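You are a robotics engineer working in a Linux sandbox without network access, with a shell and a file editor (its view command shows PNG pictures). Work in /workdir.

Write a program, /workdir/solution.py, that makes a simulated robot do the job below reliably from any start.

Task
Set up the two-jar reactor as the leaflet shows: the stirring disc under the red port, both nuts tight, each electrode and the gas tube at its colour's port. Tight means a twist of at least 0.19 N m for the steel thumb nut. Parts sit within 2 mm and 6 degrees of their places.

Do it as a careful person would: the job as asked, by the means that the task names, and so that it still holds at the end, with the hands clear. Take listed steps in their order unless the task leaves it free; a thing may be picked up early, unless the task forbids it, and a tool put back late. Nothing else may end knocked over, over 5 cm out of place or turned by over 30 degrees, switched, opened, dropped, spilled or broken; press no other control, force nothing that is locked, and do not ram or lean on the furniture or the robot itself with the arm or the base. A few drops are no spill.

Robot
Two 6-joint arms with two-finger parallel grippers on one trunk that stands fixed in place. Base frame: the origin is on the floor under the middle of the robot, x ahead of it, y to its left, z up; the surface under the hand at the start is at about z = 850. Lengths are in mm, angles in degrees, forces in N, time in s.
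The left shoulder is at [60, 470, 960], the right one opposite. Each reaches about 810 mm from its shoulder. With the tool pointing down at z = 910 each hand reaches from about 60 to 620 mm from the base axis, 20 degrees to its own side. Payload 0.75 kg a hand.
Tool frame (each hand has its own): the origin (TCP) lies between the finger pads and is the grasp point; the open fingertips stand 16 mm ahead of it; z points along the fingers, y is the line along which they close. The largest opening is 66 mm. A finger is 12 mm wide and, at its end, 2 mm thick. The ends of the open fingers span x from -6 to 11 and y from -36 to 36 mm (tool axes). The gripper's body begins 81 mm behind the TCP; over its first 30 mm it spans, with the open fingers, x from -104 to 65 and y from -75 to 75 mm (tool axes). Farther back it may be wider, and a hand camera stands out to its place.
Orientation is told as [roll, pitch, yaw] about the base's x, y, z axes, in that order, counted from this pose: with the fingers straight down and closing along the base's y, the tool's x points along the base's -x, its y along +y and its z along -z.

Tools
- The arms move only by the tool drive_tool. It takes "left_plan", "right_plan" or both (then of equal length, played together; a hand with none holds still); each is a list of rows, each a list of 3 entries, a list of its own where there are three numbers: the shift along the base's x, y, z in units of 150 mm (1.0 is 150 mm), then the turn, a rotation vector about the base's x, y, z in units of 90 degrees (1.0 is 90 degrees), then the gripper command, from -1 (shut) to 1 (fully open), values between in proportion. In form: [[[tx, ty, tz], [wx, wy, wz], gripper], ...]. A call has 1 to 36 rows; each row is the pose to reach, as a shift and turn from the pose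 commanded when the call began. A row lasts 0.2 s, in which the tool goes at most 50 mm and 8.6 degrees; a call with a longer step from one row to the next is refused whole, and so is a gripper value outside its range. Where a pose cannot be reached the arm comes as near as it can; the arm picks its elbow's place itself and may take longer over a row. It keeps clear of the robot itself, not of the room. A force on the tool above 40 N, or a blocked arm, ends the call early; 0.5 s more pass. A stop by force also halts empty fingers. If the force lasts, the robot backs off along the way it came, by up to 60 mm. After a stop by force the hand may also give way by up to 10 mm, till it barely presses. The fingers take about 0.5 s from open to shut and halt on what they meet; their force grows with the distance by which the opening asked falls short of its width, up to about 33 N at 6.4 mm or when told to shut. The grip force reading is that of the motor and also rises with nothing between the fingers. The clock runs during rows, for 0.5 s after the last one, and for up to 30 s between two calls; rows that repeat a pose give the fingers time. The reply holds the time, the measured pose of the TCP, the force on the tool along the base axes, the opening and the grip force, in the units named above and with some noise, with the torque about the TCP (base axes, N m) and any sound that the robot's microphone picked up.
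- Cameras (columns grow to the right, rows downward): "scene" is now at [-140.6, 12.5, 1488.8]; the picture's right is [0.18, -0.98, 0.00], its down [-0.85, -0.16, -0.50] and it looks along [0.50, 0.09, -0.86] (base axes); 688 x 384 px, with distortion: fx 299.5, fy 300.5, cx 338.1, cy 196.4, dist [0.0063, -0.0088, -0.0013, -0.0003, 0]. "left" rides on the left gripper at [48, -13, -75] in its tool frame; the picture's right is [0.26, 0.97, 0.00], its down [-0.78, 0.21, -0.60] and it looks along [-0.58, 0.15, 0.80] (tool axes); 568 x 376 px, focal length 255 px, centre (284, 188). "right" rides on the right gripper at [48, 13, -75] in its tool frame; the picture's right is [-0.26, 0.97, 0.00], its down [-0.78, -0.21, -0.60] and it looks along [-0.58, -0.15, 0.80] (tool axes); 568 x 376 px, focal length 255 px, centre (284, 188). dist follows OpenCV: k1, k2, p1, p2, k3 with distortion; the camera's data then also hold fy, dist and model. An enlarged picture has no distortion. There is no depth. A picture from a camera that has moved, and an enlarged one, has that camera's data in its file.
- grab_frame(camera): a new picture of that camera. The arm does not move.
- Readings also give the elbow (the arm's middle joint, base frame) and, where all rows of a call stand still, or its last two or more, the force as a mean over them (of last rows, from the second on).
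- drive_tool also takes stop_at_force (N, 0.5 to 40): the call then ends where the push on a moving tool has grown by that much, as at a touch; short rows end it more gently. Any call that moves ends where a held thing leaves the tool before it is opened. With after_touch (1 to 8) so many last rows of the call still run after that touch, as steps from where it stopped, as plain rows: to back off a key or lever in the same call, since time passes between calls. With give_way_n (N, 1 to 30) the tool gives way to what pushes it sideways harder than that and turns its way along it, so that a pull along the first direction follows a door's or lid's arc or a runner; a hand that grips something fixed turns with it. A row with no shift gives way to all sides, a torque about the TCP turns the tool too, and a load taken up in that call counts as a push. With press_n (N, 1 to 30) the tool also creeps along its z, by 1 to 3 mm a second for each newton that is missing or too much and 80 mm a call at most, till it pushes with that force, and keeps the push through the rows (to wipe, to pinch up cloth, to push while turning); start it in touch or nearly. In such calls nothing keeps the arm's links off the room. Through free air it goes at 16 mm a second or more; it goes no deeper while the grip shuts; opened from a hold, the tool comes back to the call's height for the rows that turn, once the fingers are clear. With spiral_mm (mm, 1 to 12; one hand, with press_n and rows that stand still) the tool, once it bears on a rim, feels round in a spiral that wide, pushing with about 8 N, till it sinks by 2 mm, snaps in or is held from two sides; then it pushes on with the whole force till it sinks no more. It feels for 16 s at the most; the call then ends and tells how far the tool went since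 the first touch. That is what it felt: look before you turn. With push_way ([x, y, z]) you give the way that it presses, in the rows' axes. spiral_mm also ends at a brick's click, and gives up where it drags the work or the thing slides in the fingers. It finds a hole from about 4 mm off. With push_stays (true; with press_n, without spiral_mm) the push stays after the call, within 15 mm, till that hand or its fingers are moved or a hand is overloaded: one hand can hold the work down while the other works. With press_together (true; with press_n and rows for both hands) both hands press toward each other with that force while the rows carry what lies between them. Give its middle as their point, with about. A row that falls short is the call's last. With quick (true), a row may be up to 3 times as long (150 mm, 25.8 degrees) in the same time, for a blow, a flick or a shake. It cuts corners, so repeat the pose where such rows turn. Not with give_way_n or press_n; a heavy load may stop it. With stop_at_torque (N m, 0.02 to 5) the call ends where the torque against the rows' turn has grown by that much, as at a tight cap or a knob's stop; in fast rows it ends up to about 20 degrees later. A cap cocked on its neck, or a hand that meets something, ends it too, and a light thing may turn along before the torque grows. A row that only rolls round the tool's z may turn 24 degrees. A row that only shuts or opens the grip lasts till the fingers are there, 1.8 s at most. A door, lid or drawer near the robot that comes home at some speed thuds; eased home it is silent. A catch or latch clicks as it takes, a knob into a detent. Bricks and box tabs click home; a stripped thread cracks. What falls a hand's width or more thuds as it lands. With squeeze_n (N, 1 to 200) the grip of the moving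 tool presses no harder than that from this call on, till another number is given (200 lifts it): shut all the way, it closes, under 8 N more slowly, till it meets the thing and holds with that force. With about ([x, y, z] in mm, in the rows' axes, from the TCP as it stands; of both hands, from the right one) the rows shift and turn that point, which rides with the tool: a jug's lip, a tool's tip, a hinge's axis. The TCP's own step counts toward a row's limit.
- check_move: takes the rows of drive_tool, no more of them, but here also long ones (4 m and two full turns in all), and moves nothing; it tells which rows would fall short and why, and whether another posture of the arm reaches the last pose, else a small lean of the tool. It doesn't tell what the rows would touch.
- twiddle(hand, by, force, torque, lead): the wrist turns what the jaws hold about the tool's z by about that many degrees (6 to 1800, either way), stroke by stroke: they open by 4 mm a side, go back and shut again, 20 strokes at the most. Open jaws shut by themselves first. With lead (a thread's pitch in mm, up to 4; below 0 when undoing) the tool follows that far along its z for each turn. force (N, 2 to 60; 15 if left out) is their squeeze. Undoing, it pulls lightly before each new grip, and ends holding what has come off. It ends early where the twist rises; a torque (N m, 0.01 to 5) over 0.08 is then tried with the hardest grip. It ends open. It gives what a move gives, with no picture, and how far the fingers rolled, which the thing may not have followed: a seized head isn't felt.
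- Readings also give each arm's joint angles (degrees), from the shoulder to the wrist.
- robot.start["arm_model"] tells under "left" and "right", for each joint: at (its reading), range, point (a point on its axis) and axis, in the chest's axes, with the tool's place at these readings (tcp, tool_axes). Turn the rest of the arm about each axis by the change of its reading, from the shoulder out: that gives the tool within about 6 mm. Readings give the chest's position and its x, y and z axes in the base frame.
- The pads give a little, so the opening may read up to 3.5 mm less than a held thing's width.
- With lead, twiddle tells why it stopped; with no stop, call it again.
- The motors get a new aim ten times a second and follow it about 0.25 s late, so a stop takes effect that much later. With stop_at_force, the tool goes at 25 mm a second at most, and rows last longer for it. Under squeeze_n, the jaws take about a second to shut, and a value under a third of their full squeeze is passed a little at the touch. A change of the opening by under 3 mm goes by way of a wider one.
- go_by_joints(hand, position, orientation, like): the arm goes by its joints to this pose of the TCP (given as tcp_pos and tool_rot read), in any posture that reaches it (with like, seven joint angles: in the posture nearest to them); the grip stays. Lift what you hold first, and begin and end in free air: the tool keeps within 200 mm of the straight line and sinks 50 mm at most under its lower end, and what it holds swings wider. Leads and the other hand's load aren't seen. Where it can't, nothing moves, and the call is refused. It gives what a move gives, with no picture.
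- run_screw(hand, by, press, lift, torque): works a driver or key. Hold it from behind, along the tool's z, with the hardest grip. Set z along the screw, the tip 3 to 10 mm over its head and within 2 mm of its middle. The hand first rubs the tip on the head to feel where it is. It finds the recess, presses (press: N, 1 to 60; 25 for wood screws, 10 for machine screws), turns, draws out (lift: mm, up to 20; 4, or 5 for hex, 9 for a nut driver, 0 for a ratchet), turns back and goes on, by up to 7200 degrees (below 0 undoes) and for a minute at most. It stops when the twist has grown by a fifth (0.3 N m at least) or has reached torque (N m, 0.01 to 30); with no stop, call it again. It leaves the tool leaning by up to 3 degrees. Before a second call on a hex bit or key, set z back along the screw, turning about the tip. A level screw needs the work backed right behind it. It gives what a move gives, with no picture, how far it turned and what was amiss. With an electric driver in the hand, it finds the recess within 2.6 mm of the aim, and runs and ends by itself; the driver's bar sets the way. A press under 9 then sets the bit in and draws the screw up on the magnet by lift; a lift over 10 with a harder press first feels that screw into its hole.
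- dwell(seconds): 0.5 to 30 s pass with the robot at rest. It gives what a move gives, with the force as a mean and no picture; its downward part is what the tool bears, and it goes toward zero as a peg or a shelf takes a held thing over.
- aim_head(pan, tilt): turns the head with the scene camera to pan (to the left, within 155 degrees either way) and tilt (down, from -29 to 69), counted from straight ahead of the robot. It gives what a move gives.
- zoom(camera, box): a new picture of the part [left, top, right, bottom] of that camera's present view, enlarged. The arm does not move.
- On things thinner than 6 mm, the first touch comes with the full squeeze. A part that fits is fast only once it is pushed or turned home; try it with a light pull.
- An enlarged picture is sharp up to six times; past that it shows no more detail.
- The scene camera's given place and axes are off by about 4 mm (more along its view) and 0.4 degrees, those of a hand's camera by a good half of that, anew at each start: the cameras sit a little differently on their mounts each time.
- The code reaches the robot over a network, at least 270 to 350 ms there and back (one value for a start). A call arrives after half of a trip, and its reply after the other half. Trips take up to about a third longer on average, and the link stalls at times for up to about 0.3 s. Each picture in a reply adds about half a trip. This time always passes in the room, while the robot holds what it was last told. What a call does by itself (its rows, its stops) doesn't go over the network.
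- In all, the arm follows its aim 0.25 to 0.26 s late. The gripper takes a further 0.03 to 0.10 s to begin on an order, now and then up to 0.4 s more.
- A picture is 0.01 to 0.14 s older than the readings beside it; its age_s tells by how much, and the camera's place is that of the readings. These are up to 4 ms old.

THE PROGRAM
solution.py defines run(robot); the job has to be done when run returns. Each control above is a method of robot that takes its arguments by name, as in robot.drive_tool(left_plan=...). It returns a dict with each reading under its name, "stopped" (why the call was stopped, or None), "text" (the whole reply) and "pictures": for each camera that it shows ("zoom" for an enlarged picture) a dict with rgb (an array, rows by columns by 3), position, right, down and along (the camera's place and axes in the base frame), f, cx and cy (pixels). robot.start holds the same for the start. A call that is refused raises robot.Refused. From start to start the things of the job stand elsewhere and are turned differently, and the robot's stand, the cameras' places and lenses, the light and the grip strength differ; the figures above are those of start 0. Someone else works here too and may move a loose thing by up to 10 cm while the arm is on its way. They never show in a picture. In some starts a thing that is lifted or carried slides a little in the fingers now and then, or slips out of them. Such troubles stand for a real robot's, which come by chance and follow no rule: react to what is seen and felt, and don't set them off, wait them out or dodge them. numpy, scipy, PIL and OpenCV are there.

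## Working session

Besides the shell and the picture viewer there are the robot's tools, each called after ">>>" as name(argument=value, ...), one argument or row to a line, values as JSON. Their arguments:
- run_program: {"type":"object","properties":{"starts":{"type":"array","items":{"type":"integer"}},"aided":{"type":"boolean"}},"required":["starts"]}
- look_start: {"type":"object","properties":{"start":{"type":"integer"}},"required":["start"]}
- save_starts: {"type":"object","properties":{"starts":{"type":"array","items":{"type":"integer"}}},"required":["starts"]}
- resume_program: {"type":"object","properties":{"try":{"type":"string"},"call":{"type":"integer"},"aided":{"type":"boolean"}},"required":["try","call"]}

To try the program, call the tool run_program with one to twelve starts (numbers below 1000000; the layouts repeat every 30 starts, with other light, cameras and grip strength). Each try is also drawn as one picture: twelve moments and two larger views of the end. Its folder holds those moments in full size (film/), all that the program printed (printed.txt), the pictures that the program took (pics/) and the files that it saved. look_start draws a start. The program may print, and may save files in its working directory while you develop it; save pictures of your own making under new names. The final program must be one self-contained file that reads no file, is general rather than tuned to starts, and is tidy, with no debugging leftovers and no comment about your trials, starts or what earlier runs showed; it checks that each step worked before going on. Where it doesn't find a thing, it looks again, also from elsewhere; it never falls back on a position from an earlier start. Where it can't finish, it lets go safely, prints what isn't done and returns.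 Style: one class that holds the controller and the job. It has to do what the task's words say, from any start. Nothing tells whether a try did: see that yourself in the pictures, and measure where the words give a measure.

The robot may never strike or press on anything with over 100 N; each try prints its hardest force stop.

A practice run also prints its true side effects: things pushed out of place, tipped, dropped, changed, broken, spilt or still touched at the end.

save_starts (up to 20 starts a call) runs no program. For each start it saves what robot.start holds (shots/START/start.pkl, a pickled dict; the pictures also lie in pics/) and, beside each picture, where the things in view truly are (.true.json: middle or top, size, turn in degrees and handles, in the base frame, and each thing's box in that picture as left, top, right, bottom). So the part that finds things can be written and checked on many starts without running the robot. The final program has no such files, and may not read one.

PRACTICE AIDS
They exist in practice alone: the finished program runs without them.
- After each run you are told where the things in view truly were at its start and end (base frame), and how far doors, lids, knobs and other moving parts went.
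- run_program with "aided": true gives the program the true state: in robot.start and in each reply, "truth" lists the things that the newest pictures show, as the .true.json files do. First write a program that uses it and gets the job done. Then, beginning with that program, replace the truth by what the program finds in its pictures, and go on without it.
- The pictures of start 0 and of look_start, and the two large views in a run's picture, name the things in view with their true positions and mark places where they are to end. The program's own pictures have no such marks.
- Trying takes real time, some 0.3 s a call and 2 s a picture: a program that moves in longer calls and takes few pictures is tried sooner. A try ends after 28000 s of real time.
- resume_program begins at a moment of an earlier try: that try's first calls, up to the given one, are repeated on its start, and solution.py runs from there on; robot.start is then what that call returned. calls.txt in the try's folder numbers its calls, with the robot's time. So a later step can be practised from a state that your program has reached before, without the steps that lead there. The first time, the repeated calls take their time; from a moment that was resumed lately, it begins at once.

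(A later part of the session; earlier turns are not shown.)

```bash
cd /workdir; for n in red green yellow blue bridge bushing collar lid jar nut; do echo -n "$n: "; cat runs/039*/log.txt runs/040*/log.txt runs/041*/log.txt | grep -a "sits_$n" | head -1; done; cat dev/wrap.py
```

```text
red: 811 1368s sits_red sc 0.61 n 90 [0.1 -0.0 -0.8 0.2 -0.2 0.0]
green: 769 1300s sits_green sc 0.68 n 95 [0.2 0.0 -0.4 -0.4 0.4 -0.0]
yellow: 894 1489s sits_yellow sc 0.72 n 91 [0.1 -0.0 -1.0 -0.1 0.1 0.0]
blue: 858 1436s sits_blue sc 0.78 n 118 [0.9 -0.9 0.3 0.1 -0.0 0.0]
bridge: 935 1553s sits_bridge sc 0.81 n 95 [0.8 -0.0 -0.5 0.4 -0.1 -0.0]
bushing: 643 1106s sits_bushing sc 0.88 n 111 [-0.3 0.3 -0.7 -0.1 -0.1 0.0]
collar: 239 405s sits_collar sc 0.77 n 176 [0.1 0.9 -0.8 -0.2 0.2 0.0]
lid: 304 510s sits_lid sc 0.95 n 275 [0.6 -1.1 1.0 -0.0 -0.2 0.2]
jar: 132 232s sits_jar sc 0.79 n 166 [-0.9 0.5 0.2 0.1 0.0 -0.0]
nut: 364 594s sits_nut sc 0.58 n 92 [-0.8 1.1 -1.9 0.1 0.2 -0.0]
import sys,pickle,time,os
sys.path.insert(0,'/workdir/dev')
from job import *
import job,lay
np.set_printoptions(precision=1,suppress=True,linewidth=250,floatmode='fixed')
NAMES={'cell jar':'jar','stirring disc':'disc','sealing collar':'collar','cell lid':'lid','steel thumb nut':'nut','bushing':'bushing','working electrode':'red','reference electrode':'green','counter electrode':'yellow','gas tube':'blue','salt bridge':'bridge'}
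class Proxy:
    def __init__(s,robot): s.r=robot;s.start=robot.start;s.Refused=robot.Refused;s.n=0;s.truth={};s.f=open('calls.log','w');s.t=0;s.pics=0;s.keep(robot.start)
    def keep(s,r):
        s.now=r.get('truth') or []
        if isinstance(s.now,dict): s.now=s.now.get('things',[])
        for t in s.now: s.truth[(t['name'],tuple(np.round(np.array(t['centre'])/1)))]=t
    def __getattr__(s,k):
        def call(**kw):
            s.n+=1;r=getattr(s.r,k)(**kw);s.keep(r);s.t=r.get('time_s',s.t);s.pics+=bool(r.get('pictures'))
            print(s.n,s.t,k,{a:(len(b) if 'plan' in a else b) for a,b in kw.items()},r['stopped'],'|',' / '.join(l for l in r['text'].split('\n') if not l.startswith(('left_','right_','chest','head','time_s')))[:600],file=s.f,flush=True)
            return r
        return call
def fmt(x):
    if isinstance(x,np.ndarray):
        if x.shape==(6,): x=x*[1,1,1,57.3,57.3,57.3]
        if x.shape==(4,4): x=np.r_[x[:3,3],Rotation.from_matrix(x[:3,:3]).as_euler('xyz',degrees=True)]
        return '['+' '.join('%.1f'%v for v in x.ravel())+']'
    if isinstance(x,Record) and hasattr(x,'score'): return 'sc %.2f n %d %s'%(x.score,x.count,fmt(x.step))
    if isinstance(x,float): return '%.2f'%x
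    return str(x)
def overlay(view,bodies,others=()):
    img=view.rgb.copy()
    for u in project(view,contour(view,bodies,others)[0]): cv2.circle(img,(int(u[0]*16),int(u[1]*16)),12,(255,0,255),-1,cv2.LINE_AA,4)
    return img
class Enough(Exception): pass
class Dev(Reactor):
    def __init__(s,robot,state=None):
        s.log=open('log.txt','w');os.makedirs('ov',exist_ok=True);s.views=[]
        if state is None: super().__init__(Proxy(robot))
        else:
            s.robot=Proxy(robot);d=pickle.load(open(state,'rb'));s.robot.n=d.pop('n');s.robot.start=d.pop('start');s.__dict__.update(d);s.ground=piled(bare_table(),[s.board,s.shades[1],*[body('base',[tube(105,-110,-50),tube(70,-50,60)],arm.base) for arm in s.arms]])
    def go(s,most=5):
        s.most=most
        try: s.work()
        except Enough: print('cut off at',s.todo[0].name if s.todo else 'end')
        print('%ds %d pics cpu %d'%(s.robot.t,s.robot.pics,time.process_time()))
    def let_go(s):
        s.most-=1
        if s.most<0 or s.robot.t>2600: raise Enough()
        super().let_go()
    def checkpoint(s):
        d={k:v for k,v in s.__dict__.items() if k not in('robot','log','views','ground')};d['mapped']=(None,None);d['n']=s.robot.n;d['start']=s.robot.start
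        pickle.dump(d,open('ck%d.pkl'%s.robot.n,'wb'));s.trace('checkpoint')
    def trace(s,tag,*items):
        items=list(items)
        if items and hasattr(items[0],'rgb'):
            v,b=items[:2];items=items[2:];cv2.imwrite('ov/%03d_%s.jpg'%(s.robot.n,tag),overlay(v,b)[...,::-1],[1,90])
            s.views.append(dict(n=s.robot.n,tag=tag,pose=v.pose,focal=v.focal,centre=v.centre,covers=v.covers,bodies=[(x.name,x.pose) for x in b]));pickle.dump(s.views,open('views.pkl','wb'))
        print(s.robot.n,'%.0fs'%s.robot.t,tag,*map(fmt,items),file=s.log,flush=True)
        if tag=='trouble': s.truth_now(*NAMES.values(),'jar stand')
    def look(s,arm):
        v=super().look(arm);s.trace('look',v,s.landmarks(),arm.name[0],v.found);return v
    def true_parts(s,origin):
        out=[]
        for t in s.robot.truth.values():
            if t['name'] in NAMES:
                n=NAMES[t['name']];c=np.array(t['centre'])-origin;h=skin(SHAPES[n],8)[:,2].max()
                T=shift(c[0],c[1],t['foot_top_z'][0]-856 if not t['tilt'] else c[2]-h/2)@spin(Z,(t['yaw']+90)*DEG if n in LONG_PARTS else 0)
                if not any(b.name==n and norm(b.pose[:2,3]-T[:2,3])<6 for b in out): out.append(part(n,T))
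        return out
    def step_done(s):
        if not hasattr(s,'org'): return
        s.truth_now(s.todo[0].name,'jar stand');s.checkpoint()
    def survey(s):
        super().survey()
        if not s.robot.truth: return
        s.org=np.r_[lay.stand(list(s.robot.truth.values())),856];T=s.true_parts(s.org);out=[];s.truths=list(s.robot.truth.values())
        for b in s.loose:
            t=min([x for x in T if x.name==b.name] or [b],key=lambda x:norm(middle(x)-middle(b)));e=norm(middle(t)[:2]-middle(b)[:2])
            if e>2.5 or t is b or 2<lean(b.pose): out.append('%s(%d,%d):%.0fmm,%.0fdeg'%(b.name,*b.pose[:2,3],e,lean(b.pose)))
        print('survey %ds %d pics cpu %d'%(s.robot.t,s.robot.pics,time.process_time()),'missing',[n for n in LOOKS if s.missing(n)],*out)
        s.checkpoint()
    def truth_now(s,*names):
        if not hasattr(s,'org'): return
        s.trace('truth',[(NAMES.get(t['name'],t['name']),fmt(np.array(t['centre'])-s.org),t['tilt']) for t in s.robot.now if NAMES.get(t['name'],t['name']) in names])
def old_state(robot,f,cls=None):
    """Loads a checkpoint of an earlier version and fills in what is new."""
    s=(cls or Dev)(robot,f);s.most=5
    for k,v in dict(upset=set(),rockings=0).items(): s.__dict__.setdefault(k,v)
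    for t in s.todo: t.__dict__.setdefault('rocked',False);t.__dict__.setdefault('part',None)
    return scat: 'runs/039*/log.txt': No such file or directory
cat: 'runs/039*/log.txt': No such file or directory
cat: 'runs/039*/log.txt': No such file or directory
cat: 'runs/039*/log.txt': No such file or directory
cat: 'runs/039*/log.txt': No such file or directory
cat: 'runs/039*/log.txt': No such file or directory
cat: 'runs/039*/log.txt': No such file or directory
cat: 'runs/039*/log.txt': No such file or directory
cat: 'runs/039*/log.txt': No such file or directory
cat: 'runs/039*/log.txt': No such file or directory
```

```bash
cd /workdir; ls keep | tr '\n' ' '; echo; for n in red green yellow blue bridge bushing collar lid jar nut; do echo -n "$n: "; cat runs/04[01]*/log.txt keep/03[6-9]*/log.txt 2>/dev/null | grep -a "sits_$n" | awk '{print $5}' | sort -n | tr '\n' ' ' | cut -c1-330; echo; done; echo; grep -a "sits_\(red\|green\|yellow\|blue\|bridge\)" keep/042*/log.txt
```

```text
039_start20 039_start21 039_start22 039_start23 039_start24 039_start25 039_start26 039_start27 039_start28 039_start29 039_start40 039_start43 041_start52 041_start55 041_start62 041_start67 041_start76 042_start62 042_start76 042_start81 042_start86 
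red: 0.48 0.51 0.61 0.61 0.67 0.68 0.69 0.72 0.74 0.76 0.79 

green: 0.54 0.55 0.58 0.64 0.68 0.68 0.72 0.72 0.74 0.82 0.88 

yellow: 0.62 0.64 0.68 0.69 0.70 0.72 0.72 0.72 0.72 0.74 0.94 

blue: 0.58 0.61 0.62 0.64 0.68 0.70 0.73 0.73 0.74 0.76 0.78 

bridge: 0.65 0.74 0.75 0.79 0.81 0.82 0.85 0.85 0.85 0.89 

bushing: 0.71 0.74 0.79 0.80 0.81 0.81 0.83 0.84 0.87 0.87 0.88 0.88 0.88 0.88 0.89 0.89 0.90 0.90 0.91 0.91 0.91 0.91 0.91 0.92 0.92 0.92 0.92 0.93 0.94 0.94 0.95 0.95 0.98 

collar: 0.73 0.75 0.75 0.76 0.76 0.76 0.76 0.77 0.78 0.78 0.80 0.80 0.80 0.80 0.80 0.81 0.81 0.81 0.82 0.82 0.84 0.84 

lid: 0.91 0.93 0.95 0.95 0.95 0.95 0.96 0.97 0.97 0.98 0.98 1.00 

jar: 0.68 0.73 0.73 0.76 0.76 0.77 0.77 0.77 0.77 0.77 0.78 0.79 0.79 0.79 0.79 0.80 0.80 0.82 0.83 0.84 0.85 0.86 

nut: 0.48 0.51 0.51 0.52 0.52 0.53 0.54 0.54 0.54 0.55 0.55 0.56 0.56 0.56 0.56 0.56 0.57 0.57 0.57 0.57 0.57 0.57 0.57 0.58 0.58 0.58 0.58 0.58 0.59 0.59 0.60 0.60 0.60 0.60 0.60 0.60 0.61 0.61 0.61 0.61 0.61 0.62 0.62 0.62 0.62 0.63 0.63 0.63 0.63 0.63 0.63 0.63 0.64 0.64 0.64 0.64 0.64 0.64 0.64 0.64 0.65 0.65 0.66 0.66 0.66 0.66 


keep/042_start62/log.txt:971 1811s sits_red sc 0.32 n 138 [-1.3 -0.2 -2.8 1.2 -4.1 0.0]
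keep/042_start62/log.txt:974 1817s sits_red sc 0.58 n 101 [-0.0 -0.4 0.6 1.7 0.7 -0.0]
keep/042_start62/log.txt:1028 1941s sits_yellow sc 0.39 n 126 [-1.1 0.0 -2.2 0.0 -4.3 -0.0]
keep/042_start62/log.txt:1031 1946s sits_yellow sc 0.47 n 104 [-0.4 -1.0 -1.4 3.2 -1.4 0.0]
keep/042_start76/log.txt:970 1675s sits_green sc 0.68 n 102 [0.3 -0.2 -0.5 0.1 0.3 -0.0]
keep/042_start76/log.txt:1043 1834s sits_blue sc 0.17 n 103 [-0.3 0.4 -0.5 -1.2 -1.0 -0.0]
keep/042_start76/log.txt:1046 1839s sits_blue sc 0.31 n 112 [0.3 -0.5 0.1 1.4 1.0 -0.0]
keep/042_start76/log.txt:1050 1847s sits_blue sc 0.27 n 98 [-0.4 0.8 -1.8 -3.1 -2.1 0.0]
keep/042_start76/log.txt:1053 1851s sits_blue sc 0.28 n 97 [-1.0 -0.5 -2.4 1.7 -4.3 -0.0]
keep/042_start76/log.txt:1136 2023s sits_yellow sc 0.33 n 129 [-1.3 -0.2 -1.9 0.8 -4.5 0.0]
keep/042_start76/log.txt:1139 2028s sits_yellow sc 0.63 n 104 [0.1 -0.4 1.5 1.7 0.1 -0.0]
keep/042_start76/log.txt:1254 2229s sits_bridge sc 0.67 n 178 [-0.3 -0.2 -1.1 -0.3 0.1 0.1]
keep/042_start81/log.txt:1169 2086s sits_yellow sc 0.78 n 104 [-0.0 -0.2 -0.1 0.3 -0.7 -0.0]
keep/042_start86/log.txt:959 1662s sits_green sc 0.84 n 104 [-0.1 -0.3 -0.9 0.2 -0.1 -0.0]
keep/042_start86/log.txt:982 1715s sits_red sc 0.49 n 105 [-0.8 0.0 -0.8 0.7 -3.1 0.0]
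keep/042_start86/log.txt:1007 1765s sits_blue sc 0.35 n 102 [-0.7 0.5 -0.8 -2.1 -2.4 -0.0]
keep/042_start86/log.txt:1010 1771s sits_blue sc 0.37 n 106 [-0.5 -0.6 -0.1 2.0 -2.2 0.0]
keep/042_start86/log.txt:1014 1779s sits_blue sc 0.45 n 108 [-0.6 0.6 -0.3 -1.6 -1.3 -0.0]
keep/042_start86/log.txt:1100 1931s sits_yellow sc 0.83 n 104 [0.8 -0.3 0.3 0.0 0.3 0.0]
keep/042_start86/log.txt:1211 2131s sits_bridge sc 0.80 n 119 [0.0 -0.0 -0.0 0.3 -0.2 -0.1]
```

```bash
cd /workdir; cat src/b_things.py
```

```text
# ---------------------------------------------------------------- the things of the job

MAT_HEIGHT = 856.
TABLE = -6.
WALL_Y, BACK_ROW_X = 630., 345.
MAT = block((-87.5, -390, TABLE), (127.7, 390, 0), 12)
HOLDER_HOLES = [(102, y) for y in (-50, 0, 50)]
HOLDER_TOP, RACK_TOP = 12., 77.2
BOARD = [MAT, block((88, -70, 0), (116, 70, HOLDER_TOP), 3),
         *[ring(5.8, HOLDER_TOP, *at) for at in HOLDER_HOLES],
         block((19.7, -386, 70), (110, -144, RACK_TOP), 1)]
RACK_SHADE = [wedge([[1, 0, 0, 110], [-1, 0, 0, -21], [0, 1, 0, -144], [0, -1, 0, 386],
                     [0, 0, 1, 70], [0, 0, -1, 0]])]
LEAFLET = [block((-1, -131, 0), (1, 291, 315))]
LEAFLET_POSE = shift(135) @ spin(Y, 32 * DEG)

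WELL_Y, POST_Y, FLOOR, WELL_TOP, POST_TOP, STUD_TOP = 52., 98., 14., 26., 92., 113.4
STAND = [block((-37.4, -109.8, 2), (37.4, 109.8, FLOOR - .8), 1)] + [
    solid for s in (-1, 1) for solid in (
        tube(33.85, FLOOR - .6, WELL_TOP - .3, 28.8, y=s * WELL_Y),
        tube(5, FLOOR - .6, 87.3, y=s * POST_Y), tube(10.9, 87.3, POST_TOP, y=s * POST_Y),
        tube(2.7, POST_TOP, STUD_TOP - .7, y=s * POST_Y))]

PORTS = {'red': (-14, 59), 'green': (14, 59), 'yellow': (-14, -59), 'blue': (14, -59)}
ELECTRODES = ('green', 'red', 'yellow')
SHAFTS = {'green': 72, 'red': 72, 'blue': 70, 'yellow': 72}
LEG_Y, LEG_DEPTH, LID_TOP = 39., 62., 10.
LID = [block((-28, -110, 0), (28, 110, LID_TOP), 7)]
LID += [ring(r, LID_TOP, 0, s * y) for s in (-1, 1) for r, y in ((3.5, POST_Y), (4.5, LEG_Y))]
LID += [ring(r, LID_TOP, *at) for at in PORTS.values() for r in (5.7, 11.4)]

ELECTRODE = [tube(3, 0, 72), tube(7, 72, 90), tube(1, 90, 102)]
BRIDGE = [rod((0, -26, 113), (0, 26, 113), 4)] + [
    solid for s in (-1, 1) for solid in (
        tube(4, 0, 62, y=s * LEG_Y), tube(7, 62, 68, y=s * LEG_Y),
        rod((0, s * LEG_Y, 68), (0, s * LEG_Y, 100), 4))]
JAR_BORE = 25.
SHAPES = {
    'jar': [tube(28, .5, 70), ring(JAR_BORE, 70)],
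    'disc': [tube(9.9, 3.8, 6.3)],
    'collar': [rod((0, 0, 0), (0, 0, 7.2), 24.5), tube(29, 7.2, 15, 21)],
    'lid': LID,
    'nut': [rod((0, 0, 0), (0, 0, 4.5), 6), tube(12.65, 4.5, 13), ring(3.3, 13)],
    'bushing': [tube(5.45, .6, 9.4), tube(8, 9.4, 17.4), rod((0, 0, 17.4), (0, 0, 18), 7.5),
                ring(7.5, 18), ring(3.25, 18)],
    'red': ELECTRODE, 'green': ELECTRODE, 'yellow': ELECTRODE,
    'blue': [tube(3, 0, 61), tube(5.2, 61, 70), tube(8, 70, 90), tube(2, 90, 104)],
    'bridge': BRIDGE,
}

# How each part is gripped: its width there, how low on it the fingertips may reach, how far
# behind the tips its middle lies, and how far the tool may lean from the part's axis.
GRIPS = {name: Record(width=w, floor=f, depth=d, lean=l) for names, (w, f, d, l) in {
    ('jar',): (57, 44, 14, 50), ('disc',): (20, 5.5, 2.5, 50), ('collar',): (58, 8, 4, 50),
    ('lid',): (56, 1.5, 5, 40), ('nut',): (26, 3.5, 5.5, 65), ('bushing',): (16, 10.2, 5, 90),
    ('red', 'green', 'yellow'): (14, 74, 8, 70), ('blue',): (16, 73, 8, 70),
    ('bridge',): (8, 105, 8, 70)}.items() for name in names}
LONG_PARTS, SMALL_PARTS, ON_STUDS = ('lid', 'bridge'), ('nut', 'bushing'), ('lid', 'nut')
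SLENDER_PARTS = (*PORTS, 'bridge')


def looks(mark, hint, match, colour=None, reach=3, lying=None, expected=.42):
    """How a part is known: a point of it that has to show within reach of a colour, the shares of
    its outline that have to lie on edges from afar, from near and where it is expected, and how
    high that point is when the part lies on its side.
    """
    return Record(mark=np.array(mark, float), hint=hint, match=match, colour=colour, reach=reach,
                  lying=lying, expected=expected)


LOOKS = {
    'lid': looks((*PORTS['red'], LID_TOP), .4, .6, 'red', 8),
    **{colour: looks((0, 0, 84), .05, .5, colour, lying=7) for colour in PORTS},
    'bridge': looks((0, 0, 113), .05, .55, 'straw', lying=6, expected=.4),
    'collar': looks((0, 0, 15), .3, .5, 'orange', 25),
    'jar': looks((0, 0, 35), .25, .45, lying=28),
    'nut': looks((0, 0, 13), .45, .65, lying=12.7, expected=.36),
    'disc': looks((0, 0, 7), .45, .52, 'white'),
    'bushing': looks((0, 0, 12), .25, .7, 'black', 4, lying=8, expected=.55),
}

# Ranges of hue, saturation and value.
COLOURS = {
    'red': [((170, 110, 40), (180, 255, 255)), ((0, 110, 40), (6, 255, 255))],
    'orange': [((4, 130, 60), (17, 255, 255))], 'yellow': [((16, 130, 60), (32, 255, 255))],
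    'straw': [((16, 50, 60), (34, 190, 255))], 'green': [((55, 90, 30), (90, 255, 255))],
    'blue': [((104, 130, 40), (122, 255, 255))], 'white': [((0, 0, 90), (180, 70, 255))],
    'black': [((0, 0, 0), (180, 255, 75))],
}
RACK_SLOTS = [(95, y) for y in (-175, -235, -295, -355)]
SLOTS = {**{colour: [(*at, 7 if colour == 'blue' else 5) for at in RACK_SLOTS] for colour in PORTS},
         'bridge': [(37, -265, 15)], 'bushing': [(*at, 3) for at in HOLDER_HOLES]}
TINTED_POINTS = {'bridge': [(0, s * LEG_Y, z) for z in (12, 45, 95) for s in (-1, 1)],
                 **{colour: [(0, 0, 75)] for colour in PORTS}}
LOOK_ALIKES = {'nut': ('disc', 'bushing'), 'disc': ('nut',)}

HOVER = 14.                                 # height of a held part over the opening it goes into
HARDEST_PUSH = 10.                          # N, on a part that is being seated
SECOND_MOUTH = {'jar': 8., 'blue': 9.}      # heights over the seat at which a part may catch again
RACK_SHELF = 34.5                           # height at which it may catch again in the rack
LID_CLEAR_X = -64.                          # where the lid is clear of the rack
LID_TRAIL = 135.                            # pulled by a port, it turns about a point that far off
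BOARD_PULL = np.array([-51., 0, 0])         # the hand's way that draws the rack some 30 mm
AWKWARD = 25.                               # cost of a grasp above which a better one is sought
FLAT_MATCH = 33                             # outline points that a flat disc shows in its jar
ATTEMPTS, ROCKINGS = 5, 3
NUT_DROP, NUT_OPENING, PITCH = 6.3, 44., 1.

# Twists as read, in N m: they leave a margin over 0.19 for the wrist's friction and for noise.
LEAST_TWIST, WANTED_TWIST = .245, .28

# The offsets at which a part is set down, one after the other, till it finds its opening.
PECKS = [(0, 0)] * 2 + [*point(compass(6)[[0, 3, 1, 5, 2, 4]], 1.4)[:, :2],
                        *point(compass(8)[[0, 1, 7, 4, 2, 6, 3, 5]], 2.7)[:, :2]]

# Places on the mat at which a part may be set down, if they are free.
SPARE_SPOTS = [(-64, y) for y in range(-120, 121, 40)] + [
    (x, y) for x in (-60, 0, 60) for y in (180, 250, 320)]

# Places and headings in the open at which a fallen slender part may be laid out.
OPEN_SPOTS = [shift(x, y) @ spin(Z, heading * DEG) for x, y, heading in (
    (0, 290, 100), (-50, 250, 180), (-42, -330, -90), (-42, -230, 90))]


def place(name, seat, depth, tilt=90):
    """A step of the leaflet: a part, its pose on the stand, how far it sinks into it, and the
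    tool's tilt up to which the hand's camera sees enough of the part.
    """
    return Record(name=name, seat=seat, depth=depth, tilt=tilt, cost=0, rocked=False, part=None)


LID_SEAT = shift(z=POST_TOP)
STEPS = [
    *[place('jar', shift(0, s * WELL_Y, FLOOR), WELL_TOP - FLOOR) for s in (-1, 1)],
    place('disc', shift(0, WELL_Y, FLOOR + 4), 66),
    *[place('collar', shift(0, s * WELL_Y, POST_TOP - 15), 7) for s in (-1, 1)],
    place('lid', LID_SEAT, STUD_TOP - POST_TOP),
    *[place('nut', LID_SEAT @ shift(0, s * POST_Y, LID_TOP + NUT_DROP),
            STUD_TOP - POST_TOP - LID_TOP - NUT_DROP) for s in (1, -1)],
    *[place('bushing', LID_SEAT @ shift(*PORTS[colour], LID_TOP - 9), 9) for colour in ELECTRODES],
    *[place(colour, LID_SEAT @ shift(*PORTS[colour], LID_TOP + 9 * (colour != 'blue') - depth),
            depth, 30 if colour in ELECTRODES else 90) for colour, depth in SHAFTS.items()],
    place('bridge', LID_SEAT @ shift(z=LID_TOP - LEG_DEPTH), LEG_DEPTH)]


def mouth_marks(name):
    """Points round the openings that a part goes into, from the middle between them."""
    apart = {'lid': POST_Y, 'bridge': LEG_Y}.get(name, 0)
    radius = 29 if name in ('jar', 'disc', 'collar') else 9
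    circle = point(compass(8), radius)
    return np.r_[circle + [0, apart, 0], circle - [0, apart, 0]]


def part(name, pose):
    return body(name, SHAPES[name], pose)


def extent(thing):
    """Points on a thing, in the work frame."""
    return carry(thing.pose, skin(thing.solids, 8))


def middle(thing):
    points = extent(thing)
    return (points.min(0) + points.max(0)) / 2


def top_of(thing):
    """A point in the middle of a thing, a little under its top."""
    return np.r_[middle(thing)[:2], extent(thing)[:, Z].max() - 8]


def fallen(thing):
    return thing.name in SLENDER_PARTS and not stands_in_hole(thing)


def stands_in_hole(thing):
    return thing.name in SLENDER_PARTS and lean(thing.pose) < 45


def rise(thing):
    """How far a thing has to be lifted to be free of what it stands in."""
    foot = thing.pose[Z, 3]
    rim = RACK_TOP if foot < 20 else POST_TOP + LID_TOP + 9
    return rim + 10 - foot if stands_in_hole(thing) else 30


def overhang(thing, tool):
    """How far the tool has to rise for its fingertips to be level with the thing's top."""
    tips = carry(tool, hand_points(GRIPS[thing.name].width)[0])[:, Z].min()
    return max(extent(thing)[:, Z].max() - tips, 0)


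def fits(name, opening):
    """Whether fingers that were told to shut and read this opening hold such a part."""
    return GRIPS[name].width - 5 < opening < GRIPS[name].width + 2.5


def grasp(name, floor, tilt, sway):
    """The tool's pose on a part, with the fingertips down to floor: the line along which they
    close slopes by sway, and the tool leans about that line by tilt.
    """
    depth = min(GRIPS[name].depth, 4.5) if abs(tilt) > 58 * DEG else GRIPS[name].depth
    height = floor + depth * np.cos(tilt) + 4.9 * abs(np.sin(tilt))
    across = spin(Z, np.pi / 2 * (name in LONG_PARTS))
    return (shift(z=height) @ across @ spin(X, sway) @ spin(Y, -tilt) @ DOWN
            @ shift(-1 if name == 'nut' else -PAD_MIDDLE, 0, depth - FINGER_TIP))


def holds(name, tight):
    """The grasps on a part, the most upright first; in a tight spot, by its very top and aslant."""
    g, top = GRIPS[name], skin(SHAPES[name], 8)[:, Z].max()
    options = []
    for sway in range(-24, 25, 4) if tight else (0,):
        floor = top - 4.3 - g.width / 2 * abs(np.sin(sway * DEG)) if tight else g.floor
        options += [Record(pose=turn @ grasp(name, floor, tilt * DEG, sway * DEG), tilt=tilt,
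                           sway=sway, cost=(tilt / 15) ** 2 + abs(sway) / 2 + 5 * tight)
                    for tilt in range(-g.lean, g.lean + 1, 5)
                    for turn in compass(2 if name == 'lid' else 1)]
    return sorted(options, key=lambda hold: hold.cost)


def side_holds(name):
    """The grasps across a fallen slender part: on its cap, or on a leg of the bridge."""
    bridge = name == 'bridge'
    spots = [(0, LEG_Y, 85), (0, LEG_Y, 35)] if bridge else [(0, 0, 82)]
    options = [Record(pose=(shift(*spot) @ spin(Z, roll * DEG) @ spin(Y, -way * tilt * DEG) @ DOWN
                            @ shift(-PAD_MIDDLE, 0, depth - FINGER_TIP)),
                      tilt=way * tilt, sway=0, cost=tilt / 10 + abs(roll) / 5 + 30 / depth - 6)
               for spot, roll, way, tilt, depth in product(
                   spots, (0, -15, 15) if bridge else (0,), (1, -1), range(20, 151, 10), (4, 2.5))]
    return sorted(options, key=lambda hold: hold.cost)


# ---------------------------------------------------------------- room to move

CELL, CORNER, CELLS = 1.5, np.array([-450., -780.]), (600, 1040)
MARGINS = np.array([0, 1.5, 3, 4.5, 6, 9, 12, 15, 21])


def cells_of(points):
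    """The height map's cells under points, counted row by row."""
    row, column = (np.clip((points[..., k] - CORNER[k]) / CELL, 0, CELLS[k] - 1).astype(int)
                   for k in (X, Y))
    return row * CELLS[Y] + column


def bare_table():
    """The height map of the table, closed off at the wall and at the gear that stands behind."""
    x, y = (CORNER[k] + CELL * np.indices(CELLS)[k] for k in (X, Y))
    return np.where((y > WALL_Y) | (x > BACK_ROW_X), 600, TABLE).astype(np.float32)


def piled(heights, bodies):
    """A height map with the bodies added."""
    heights = heights.copy()
    for b in bodies:
        points = carry(b.pose, skin(b.solids, 1.2))
        np.maximum.at(heights.ravel(), cells_of(points), points[:, Z].astype(np.float32))
    return heights


def widened(heights):
    """The height map grown sideways by each of the margins."""
    layers = [heights]
    for count, step in enumerate(np.diff(MARGINS / CELL).round().astype(int)):
        form = cv2.MORPH_RECT if count == 1 else cv2.MORPH_ELLIPSE
        layers.append(cv2.dilate(layers[-1], cv2.getStructuringElement(form, (2 * step + 1,) * 2)))
    return [layer.ravel() for layer in layers]


def clearance(terrain, points, below=0.):
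    """How far each point, lowered by below, is from the terrain sideways; -1 inside it."""
    cells, heights = cells_of(points), points[..., Z] - below
    near = terrain[-1][cells] >= heights
    cells, heights = cells[near], heights[near]
    room = np.full(near.shape, MARGINS[-1])
    room[near] = np.r_[-1, MARGINS][sum(layer[cells] < heights for layer in terrain)]
    return room
```

```bash
cd /workdir; cat src/d_robot.py
```

```text
# ---------------------------------------------------------------- the robot at work

class Trouble(Exception):
    """A step didn't go as it should."""


class Reactor:
    """Drives the two arms through the steps of the leaflet."""

    def __init__(self, robot):
        self.robot = robot
        self.reply = robot.start
        self.arms = [self.new_arm(name) for name in SIDES]
        self.board = body('board', BOARD)
        self.stand = body('stand', STAND)
        self.shades = [body('rack', RACK_SHADE), body('leaflet', LEAFLET, LEAFLET_POSE)]
        self.ground = np.full(CELLS, TABLE, np.float32)
        self.mapped = None, None
        self.unknown = [body('unknown', [block((-100, -400, 0), (130, 480, 135))])]
        self.loose = []
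        self.placed = []
        self.todo = [copy(step) for step in STEPS]
        self.overhead = self.spots = self.likely = self.wish = None
        self.board_drawn = False
        self.lost_at = np.mean(RACK_SLOTS, axis=0)
        self.upset = set()
        self.rockings = 0
        self.unrest = 0
        self.dice = np.random.default_rng(0)
        self.note(robot.start)
        for arm in self.arms:
            picture = robot.start['pictures'][arm.name]
            arm.aim = arm.read
            arm.told_mount = inv(shift(*arm.shoulder) @ arm.read) @ told_pose(picture)

    def new_arm(self, name):
        start = self.robot.start
        shoulder = np.add(start['chest position'], start['arm_model'][name]['point'][1])
        return Record(name=name, side=SIDES[name], shoulder=shoulder, base=None, read=None,
                      errors=np.zeros(39), cov=np.diag(ERROR_SIZES ** 2), seen_at=np.zeros(6),
                      mount=camera_mount(SIDES[name]), tip=np.eye(4), opening=WIDEST,
                      width=WIDEST, force=np.zeros(3), lag=np.zeros(6), held=None, parked=False,
                      calibrated=False)

    # ------------------------------------------------------------ readings and the arms' model

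    def note(self, reply):
        self.reply = reply
        for arm in self.arms:
            turn = Rotation.from_euler('xyz', reply[arm.name + '_tool_rot'], degrees=True)
            position = reply[arm.name + '_tcp_pos'] - arm.shoulder
            arm.read = framed(turn.as_matrix() @ DOWN[:3, :3], position)
            arm.width = reply[arm.name + '_grip_width']
            arm.force = np.array(reply[arm.name + '_wrist_force'])
            arm.twist = -arm.read[:3, Z] @ reply[arm.name + '_wrist_torque']
        return reply

    def tool(self, arm, joints=None):
        """Where the tool truly is in the work frame, now or at these joint readings."""
        joints = inverse(arm.read) if joints is None else joints
        return arm.base @ forward(joints, arm.errors)[0] @ arm.tip

    def rough_joints(self, arm, tools):
        return inverse(inv(arm.base @ shift(*arm.errors[SHIFTS][:3])) @ tools) - arm.errors[OFFSETS]

    def joints_for(self, arm, tool):
        """The joint readings at which the tool truly has this pose."""
        joints = self.rough_joints(arm, tool)
        goal = inv(arm.base) @ tool @ inv(arm.tip)
        scale = np.array([1, 1, 1, 200, 200, 200])
        for _ in range(6):
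            pose, slopes = forward(joints, arm.errors)
            J = slopes[:, OFFSETS] * scale[:, None]
            joints = joints + np.linalg.solve(J.T @ J + 30 * np.eye(6),
                                              J.T @ (gap(goal, pose) * scale))
        return joints

    def reading_for(self, arm, tool):
        return forward(self.joints_for(arm, tool))[0]

    # ------------------------------------------------------------ moving

    def drive(self, arm, steps, **options):
        """One call with a row for each step, a shift and a turn from the pose last commanded."""
        rows = [[list(step[:3] / 150), list(step[3:] / (90 * DEG)), 2 * arm.opening / WIDEST - 1]
                for step in steps]
        self.note(self.robot.drive_tool(**{arm.name + '_plan': rows}, **options))
        arm.aim = arm.read if self.reply['stopped'] else nudged(arm.aim, steps[-1])
        return self.reply['stopped']

    def send(self, arm, path, rest=0, eager=10, **options):
        """Drives through poses as the arm reads them; tells why it was stopped, if it was.

        A joint trails its command by FRICTION_LAG, so one that turns round gets that much extra,
        the sooner the more eager the move is.
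        """
        path = list(path) + [path[-1]] * rest
        while path:
            joints = start = inverse(arm.read)
            steps, lag, last = [np.zeros(6)], arm.lag, arm.read
            while path and len(steps) < 33 and norm(steps[-1][3:]) < 115 * DEG:
                before, joints = joints, inverse(path.pop(0))
                lag = np.clip(lag + eager * (joints - before), -FRICTION_LAG, FRICTION_LAG)
                pose = forward(joints + lag - arm.lag)[0]
                rows = int((norm(gap(pose, last).reshape(2, 3), axis=1) / LONGEST_ROW).max()) + 1
                steps += list(np.linspace(steps[-1], gap(pose, arm.read), rows + 1)[1:])
                last = pose
            stopped = self.drive(arm, steps[1:], **options)
            end = inverse(arm.read)
            short = np.where(abs(end - start) > .5 * DEG, 0, joints - end)
            arm.lag = np.clip(lag + short, -FRICTION_LAG, FRICTION_LAG)
            if stopped:
                return stopped
        return None

    def glide(self, arm, goal, pace=25, **options):
        """Moves the tool straight to goal, by pace mm a row at the most."""
        path = stepped(straight(arm.read, self.reading_for(arm, goal)), pace)
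        return self.send(arm, path, **options)

    def settle(self, arm, goal, across, along):
        """Glides to goal again and again, till the tool rests near it or bears on something."""
        hardest = max(arm.force[Z], 0) + 2 * HARDEST_PUSH
        for count in range(9):
            miss = gap(goal, self.tool(arm)) / (1 + max(count - 2, 0) / 4)
            if norm(miss[:2]) < across and abs(miss[Z]) < along and norm(miss[3:]) < 1.5 * DEG:
                return
            eager = 10 if count == 0 and norm(miss[:3]) > 3 else .7
            if self.glide(arm, goal, 12, rest=CREEP_ROWS, eager=eager) or arm.force[Z] > hardest:
                return

    def grip(self, arm, opening, **options):
        arm.opening = float(np.clip(opening, 0, WIDEST))
        self.drive(arm, [np.zeros(6)] * 2, **options)

    def check_hold(self, arm):
        if arm.held and not fits(arm.held.name, arm.width):
            raise Trouble('the %s slipped out of the fingers' % arm.held.name)

    def terrain(self, but=None, things=None):
        """The height map of the things as they stand, or of those given, but for one."""
        things = without(things or [self.stand, *self.unknown, *self.loose, *self.placed], but)
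        key = [b.pose.round(1).tolist() for b in things]
        if key != self.mapped[0]:
            self.mapped = key, widened(piled(self.ground, things))
        return self.mapped[1]

    def strain(self, arm, tools):
        """How ill the arm takes these tool poses: 0 at ease, infinite out of reach."""
        joints = self.rough_joints(arm, tools)
        low, high = JOINT_RANGE
        spare = np.minimum(joints - low, high - joints) / DEG
        spare[..., 2] -= np.maximum(-arm.errors[2], 0) / DEG
        cost = (np.maximum(1 - spare / [20, 15, 32, 90, 30, 40], 0) ** 2) @ [9, 9, 26, 9, 12, 9]
        return np.where(spare.min(-1) < 0, np.inf, cost)

    def posture_cost(self, arm, tools, opening, terrain, tight=False):
        """Strain and lack of room at each of these tool poses; in a tight spot any room will do."""
        cost = self.strain(arm, tools)
        possible = np.isfinite(cost)
        points, wish = hand_points(opening)
        points = carry(tools[possible], points)
        share = (clearance(terrain, points, .6 * (wish - 4)) / wish).min(-1, initial=1)
        lack = np.where(share < .3, np.inf, 80 * (1 - share) ** 2)
        if tight:
            room = clearance(terrain, points).min(-1, initial=9)
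            lack = np.minimum(lack, np.where(room < 0, np.inf, 160 - 12 * room))
        cost[possible] += lack
        return cost

    def climb(self, arm, tool, height, slant=0):
        """The way from a pose up to a height, drawn in where the arm's reach demands it.

        With slant it first goes that many times as far to the arm's own side as it is drawn in.
        """
        wrist = point(tool, z=-LINKS[5, Z]) - arm.base[:3, 3]
        reach, span = max(norm(wrist), EASY_REACH), norm(wrist[:2])

        def way(t):
            lift = t * max(height - tool[Z, 3], 0)
            excess = max(span - max(reach ** 2 - (wrist[Z] + lift) ** 2, 0) ** .5, 0)
            aside = spin(Z, arm.side * min(slant * excess, 110) / span)
            drawn = point(aside, *wrist[:2] * (1 - excess / span))
            return shift(*(drawn - wrist)[:2], lift) @ tool
        return way

    def climbing_room(self, arm, tool, points, terrain):
        """The least room of the points where the best way up leaves the vertical, and its slant."""
        best = -np.inf, 0
        for slant in (0, 1.3, 2.8):
            way = self.climb(arm, tool, 330, slant)
            tools = np.array(list(map(way, np.linspace(0, 1, 16))))
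            tools = tools[norm(tools[:, :2, 3] - tool[:2, 3], axis=1) > 1]
            room = clearance(terrain, carry(tools, points)).min(initial=MARGINS[-1])
            if room > best[0]:
                best = room, slant
            if room >= 9:
                break
        return best

    def travel(self, arm, goal, pace=35):
        """Takes the tool to goal over everything that stands in the way."""
        if arm.parked:
            for other in self.arms:
                if other is not arm:
                    self.park(other)
        arm.parked = False
        if not arm.held and arm.opening < arm.width - 3:
            self.grip(arm, arm.opening)
        terrain = self.terrain()
        points = hand_points(max(arm.opening, arm.width))[0]
        if arm.held:
            points = np.r_[points, carry(arm.held.pose, skin(arm.held.solids, 8))]

        def room(tools):
            spots = carry(np.array(tools), points)
            return sum(clearance(terrain, spots, below).min() for below in (0, 8, 20))

        start = self.tool(arm)
        if arm.opening > arm.width + 3 and room([start]) < 9:
            opening, arm.opening = arm.opening, arm.width
            self.glide(arm, self.climb(arm, start, start[Z, 3] + 35)(1))
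            start, arm.opening = self.tool(arm), opening
        wanted = min(room([start]), room([goal]))
        ends = [(end, self.climbing_room(arm, end, points, terrain)[1]) for end in (start, goal)]
        best = None
        for height in np.arange(min(start[Z, 3], goal[Z, 3]), 360, 20):
            up, down = (self.climb(arm, end, height, slant) for end, slant in ends)
            first, last = self.joints_for(arm, up(1)), self.joints_for(arm, down(1))
            swing = np.linspace(first, last, max(10, int(abs(last - first).max() / .05)))
            tools = [self.tool(arm, q) for q in swing]
            length = norm(np.diff([t[:3, 3] for t in tools], axis=0), axis=1).sum()
            lack = (3 * MARGINS[-1] if length > 60 else wanted) - room(tools)
            if best is None or lack < best[0]:
                best = lack, up, first, last, down
            if lack <= 0:
                break
        _, up, first, last, down = best
        path = (stepped(lambda t: self.reading_for(arm, up(t)), pace, 0)
                + stepped(lambda t: forward(first + t * (last - first))[0], pace)
                + stepped(lambda t: self.reading_for(arm, down(1 - t)), pace * .7, 0))
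        if self.send(arm, path):
            self.check_hold(arm)
            raise Trouble('the %s arm was stopped on its way' % arm.name)

    def park(self, arm, ahead=270, out=10):
        """Takes the hand up and out to its own side."""
        if not arm.parked:
            self.travel(arm, arm.base @ shift(ahead, out * arm.side, 210) @ DOWN)
            arm.parked = True

    # ------------------------------------------------------------ looking

    def picture(self, arm, points=None, margin=0):
        """A view of the hand's camera; with points, enlarged to them and a margin round them."""
        if points is None:
            picture = self.robot.grab_frame(camera=arm.name)['pictures'][arm.name]
        else:
            whole = view_of(self.robot.start['pictures'][arm.name], self.tool(arm) @ arm.mount)
            size = np.array(whole.rgb.shape[1::-1])
            pixels = project(whole, carry(shift(*point(compass(4), margin).T), points))
            pixels = np.clip(pixels.reshape(-1, 2), 0, size)
            half = size * np.clip(((np.ptp(pixels, axis=0) + 14) / size).max(), 1 / 6, 1) / 2
            centre = np.clip((pixels.min(0) + pixels.max(0)) / 2, half, size - half)
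            box = np.clip(np.r_[centre - half, centre + half], 0, np.r_[size, size])
            picture = self.robot.zoom(camera=arm.name, box=box.tolist())['pictures']['zoom']
        arm.read = shift(*-arm.shoulder) @ told_pose(picture) @ inv(arm.told_mount)
        return self.aimed(arm, view_of(picture, None))

    def aimed(self, arm, view):
        """The view with its pose and its covers set from where the hand now is."""
        tool = self.tool(arm)
        view.pose = tool @ arm.mount
        view.covers = [body('fingers', finger_covers(arm.width), tool)]
        return view

    def landmarks(self):
        return [self.board, self.stand] + [b for b in self.placed if b.name == 'lid']

    def things(self, *but):
        """The things that can't be seen through, but for some."""
        every = [self.board, self.stand, *self.shades, *self.loose, *self.placed]
        return [b for b in without(every, *but) if b.name != 'jar']

    def look(self, arm):
        """Takes a picture and calibrates the arm by the board and the stand in it."""
        view = self.picture(arm)
        joints = inverse(arm.read)
        keep = np.ones(39)
        keep[REMAINDER] = np.exp(-norm(joints - arm.seen_at) / .5)
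        arm.errors = arm.errors * keep
        arm.cov = arm.cov * np.outer(keep, keep) + np.diag((1 - keep ** 2) * ERROR_SIZES ** 2)
        arm.seen_at = joints

        view = self.aimed(arm, view)
        pose, slopes = forward(joints, arm.errors)
        pose = arm.base @ pose
        expected = slopes @ arm.cov @ slopes.T
        marks = self.landmarks()
        others = self.things(*marks) + (moved([arm.held], self.tool(arm)) if arm.held else [])
        found = search([view], marks, pose[:3, 3], expected, others)
        view.found = found
        if found.count > 40 and found.score > (.5 if arm.calibrated else .62):
            arm.calibrated = True
            seen = inv(arm.base) @ inv(motion(found.step, pose[:3, 3])) @ pose
            before = arm.errors
            for _ in range(3):
                pose, slopes = forward(joints, arm.errors)
                gain = arm.cov @ slopes.T @ inv(slopes @ arm.cov @ slopes.T)
                arm.errors = before + gain @ (gap(seen, pose) + slopes @ (arm.errors - before))
            gained = np.eye(39) - gain @ slopes
            arm.cov = gained @ arm.cov @ gained.T + gain @ found.cov @ gain.T
        elif arm.calibrated and not arm.held and self.follow_stand(view):
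            return self.look(arm)
        return self.aimed(arm, view)

    def slide_stand(self, slide):
        for thing in [self.stand, *self.placed]:
            thing.pose = slide @ thing.pose

    def follow_stand(self, view):
        """Whether the view shows that the stand has slid on the board; if so, notes where to."""
        board, *marks = self.landmarks()
        centre, others = point(self.stand.pose), self.things(*marks)
        cov = spread((20, 20, .5), (.2, .2, 8))
        still = fit([view], marks, centre, cov / 400, others)
        found = search([view], marks, centre, cov, others)
        ground = fit([view], [board], centre, spread(1.5, .4), self.things(board))
        self.trace('stand', view, moved(marks, motion(found.step, centre)), still, found, ground)
        slid = found.count > 200 and found.score > max(2 * still.score, .45) and ground.score > .4
        if slid:
            self.slide_stand(motion(found.step * [1, 1, 0, 0, 0, 1], centre))
        return slid

    def find_fingers(self, arm, views):
        """Learns from views with the fingers open where the fingertips lie from the camera."""
        nominal = camera_mount(arm.side)
        views = [Record(**{**vars(view), 'pose': nominal, 'covers': []}) for view in views]
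        fingers = [body('fingers', finger_edges(arm.width))]
        found = search(views, fingers, nominal[:3, 3], spread(2.2, .15))
        arm.tip = motion(found.step, nominal[:3, 3])
        arm.mount = inv(arm.tip) @ nominal
        self.trace('fingers', found)
        return found.score > .6

    def vantage(self, arm, target, distance, like=DOWN):
        """A free tool pose, turned much like like, that points at target from that far.

        The fingertips should be over everything near them, so that nothing stands between them.
        """
        yaws, tilts = np.meshgrid(np.arange(-180, 180, 15) * DEG, np.arange(-40, 61, 10) * DEG)
        turns = np.r_[[framed(like[:3, :3], (0, 0, 0))],
                      spin(Z, yaws.ravel()) @ spin(Y, -tilts.ravel()) @ DOWN]
        unlike = Rotation.from_matrix(turns[:, :3, :3] @ like[:3, :3].T).magnitude() / DEG
        terrain, things = self.terrain(), self.things()
        options = []
        for farther in (0, 30, 70):
            tools = shift(*target) @ turns @ shift(z=-distance - farther)
            cost = self.posture_cost(arm, shift(z=-8) @ tools, WIDEST, terrain)
            cost += unlike / 4 + (lean(turns @ DOWN) / 15) ** 2 + farther / 8
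            cost += 40 * (clearance(terrain, carry(tools, BETWEEN_TIPS), 15).min(1) < 12)
            options += [(c, tool) for c, tool in zip(cost, tools) if np.isfinite(c)]
        options.sort(key=lambda option: option[0])
        for _, tool in options[:150]:
            eye = (tool @ arm.mount)[:3, 3]
            if not hidden(things, eye, np.array([target + 22 * unit(eye - target)]))[0]:
                return tool
        if not options:
            raise Trouble('the %s hand has no place to look from' % arm.name)
        return options[0][1]

    def overview(self):
        """A view of the scene camera, with its pose in the base frame."""
        height, width = self.robot.start['pictures']['scene']['rgb'].shape[:2]
        picture = self.robot.zoom(camera='scene', box=[0, 0, width, height])['pictures']['zoom']
        return view_of(picture, told_pose(picture))

    def map_ground(self):
        bases = [body('base', [tube(105, -110, -50), tube(70, -50, 60)], arm.base)
                 for arm in self.arms]
        self.ground = piled(bare_table(), [self.board, self.shades[1], *bases])
        self.mapped = None, None

    def find_stand(self):
        """Sets the work frame from the scene camera, with the hands out of its way."""
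        for arm in self.arms:
            arm.base = shift(*arm.shoulder - [350, 0, MAT_HEIGHT])
            self.glide(arm, self.climb(arm, self.tool(arm), 300)(1), 30)
        for ahead, out in ((270, 10), (170, -40), (300, -120)):
            for arm in self.arms:
                arm.parked = False
                self.park(arm, ahead, out)
            view = self.overview()
            frame, score = board_place(view, [self.board, self.stand], self.shades)
            self.trace('board', frame, score)
            if score > .25:
                break
        else:
            raise Trouble('the set-up board is not in view')
        for arm in self.arms:
            arm.base = shift(*arm.shoulder - point(frame))
        self.overhead = inv(frame) @ view.pose
        self.map_ground()
        self.spots = np.r_[free_ground(self.terrain(things=[self.stand]), 16, 6),
                           grid((30, 110), (-370, -150), 16, RACK_TOP)] + 12 * UP
        self.likely = np.exp(-np.maximum(past_mat(self.spots)[0], 0) / 70)
        self.wish = self.likely.copy()

    def follow_board(self):
        """Moves the work frame along with the board, if the scene camera shows that it has slid."""
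        for arm in self.arms:
            self.park(arm)
        view, origin = self.overview(), np.zeros(3)
        view.pose = self.overhead
        cov, others = spread((15, 10, .1), (.02, .02, 3)), self.things(self.board)
        still = fit([view], [self.board], origin, cov / 400, others)
        found = search([view], [self.board], origin, cov, others)
        self.trace('slid', view, moved([self.board], motion(found.step, origin)), still, found)
        if found.score > max(1.2 * still.score, .25):
            back = inv(motion(found.step, origin))
            self.overhead = back @ self.overhead
            for thing in [self.shades[1]] + [b for b in self.loose if past_mat(middle(b))[0] > 0]:
                thing.pose = back @ thing.pose
            for arm in self.arms:
                arm.base = back @ arm.base
                arm.cov = arm.cov + np.diag(SLIDE_ERRORS ** 2)
            self.map_ground()
        view.pose = self.overhead
        self.follow_stand(view)

    def calibrate(self, arm):
        """Shows the stand to the hand's camera from several sides."""
        views = []
        for x, y in ((0, 50), (-55, 130), (40, 250), (60, 60), (-40, 0), (0, 120), (0, -40)):
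            self.travel(arm, self.vantage(arm, np.array([x, y * arm.side, 0.]), 200))
            views.append(self.scan(arm))
            if len(views) > 2 and arm.calibrated and self.find_fingers(arm, views):
                return
        raise Trouble('the %s hand does not see the stand' % arm.name)

    # ------------------------------------------------------------ finding the parts

    def missing(self, name):
        """Whether fewer of these parts are known than are needed."""
        return (sum(step.name == name for step in STEPS)
                > sum(b.name == name for b in self.loose + self.placed))

    def recognise(self, arm, thing, doubt):
        """Takes an enlarged picture of a thing and, if it is there, corrects its pose."""
        view = self.picture(arm, extent(thing), 2 * doubt)
        others = self.things(thing)
        found = matched(view, thing, others, doubt)
        if any(b is thing for b in self.loose):
            found.good = confirms(thing.name, found)
        else:
            found.good = convincing(view, thing.name, found, others)
        if found.good:
            thing.pose = found.pose
        self.trace('see_' + thing.name, view, [part(thing.name, found.pose)], found, found.good, found.pose, getattr(thing, 'share', ''))
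        return found

    def vacant(self, name, spots):
        """At which spots such a part could stand without running into one that is known."""
        free = np.ones(spots.shape[:-1], bool)
        for b in self.loose + [b for b in self.placed if b.name in SMALL_PARTS]:
            if b.name not in LONG_PARTS:
                least = (GRIPS[b.name].width + GRIPS[name].width * (name != 'lid')) / 2 - 4
                free &= norm(spots[..., :2] - middle(b)[:2], axis=-1) > least
        return free

    def guesses(self, view, name, lying):
        """Where the view may show such a part, apart from the things that are known."""
        spots = np.empty((0, 3)) if lying else np.reshape(SLOTS.get(name, []), (-1, 3))
        terrain = self.terrain(things=[self.stand, *self.loose, *self.placed])
        if lying or name not in SLENDER_PARTS:
            room = 0 if name == 'lid' else .3 * GRIPS[name].width
            spots = np.r_[spots, free_ground(terrain, 2 if room < 10 else 3, room)]
            if name in self.upset:
                spots = np.r_[spots, ledges(terrain, 2, max(room, 4))]
        spots = spots[self.vacant(name, spots)]
        yield from hints(view, name, spots, resting_poses(name, lying), self.things())
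        if lying and name in SLENDER_PARTS and self.missing(name):
            yield from tumbled(view, name, terrain, self.lost_at, self.things())

    def scan(self, arm):
        """Takes a picture, and a closer one of each place where it may show a missing part."""
        view = self.look(arm)
        if arm.calibrated:
            for name, look in LOOKS.items():
                for lying in (False, True) if name in self.upset and look.lying else (False,):
                    for guess in self.guesses(view, name, lying) if self.missing(name) else ():
                        if (self.missing(name) and self.recognise(arm, guess, 3).good
                                and self.vacant(name, middle(guess))):
                            self.loose.append(guess)
            self.wish[in_sight(view, self.spots, self.things())] *= .25
        return view

    def outlooks(self):
        """Poses of the hands over the table, the spots that each one shows, and its ease."""
        yaws, tilts = np.arange(-90, 91, 45) * DEG, np.array([-15, 5, 30]) * DEG
        turns = spin(Z, yaws[:, None]) @ spin(Y, -tilts)
        places = shift(*grid((-140, 221), (-480, 541), 60, 195).T)
        tools = (places[:, None, None] @ turns @ DOWN).reshape(-1, 4, 4)
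        terrain, things = self.terrain(), self.things()
        options = []
        for arm in self.arms:
            view = view_of(self.robot.start['pictures'][arm.name], None)
            costs = self.posture_cost(arm, shift(z=-10) @ tools, WIDEST, terrain)
            for tool, cost in zip(tools[costs < 8], costs[costs < 8]):
                view.pose = tool @ arm.mount
                view.covers = [body('fingers', finger_covers(WIDEST), tool)]
                options.append((arm, tool, in_sight(view, self.spots, things), 1 - cost / 30))
        return map(np.array, zip(*options))

    def look_for(self, names, most=24):
        """Looks from one place after another, where most is unseen, till the parts are found."""
        if not any(map(self.missing, names)):
            return
        arms, tools, shown, ease = self.outlooks()
        ease *= 1 - self.unrest / 40 * self.dice.random(len(ease))
        rarity = (shown.sum(0) + 5.) ** -.5
        for count in range(most):
            if count == 5:
                self.upset.add('bushing')
                self.wish += self.likely / 2
            busy = np.array([.6 if arm.parked else 1 for arm in arms])
            k = (shown @ (self.wish * rarity) * ease * busy).argmax()
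            ease[k] = 0
            arms[k].opening = WIDEST
            self.travel(arms[k], tools[k])
            self.scan(arms[k])
            if not any(map(self.missing, names)):
                return
        self.upset.update(names)

    def forget(self, thing):
        """Notes that a thing isn't where it was, so that it is looked for round there first."""
        self.loose, self.placed = without(self.loose, thing), without(self.placed, thing)
        self.lost_at = middle(thing)[:2]
        self.upset.add(thing.name)
        apart = norm(self.spots[:, :2] - self.lost_at, axis=1)
        self.wish = np.exp(-apart / 60) + .02 * self.likely
```

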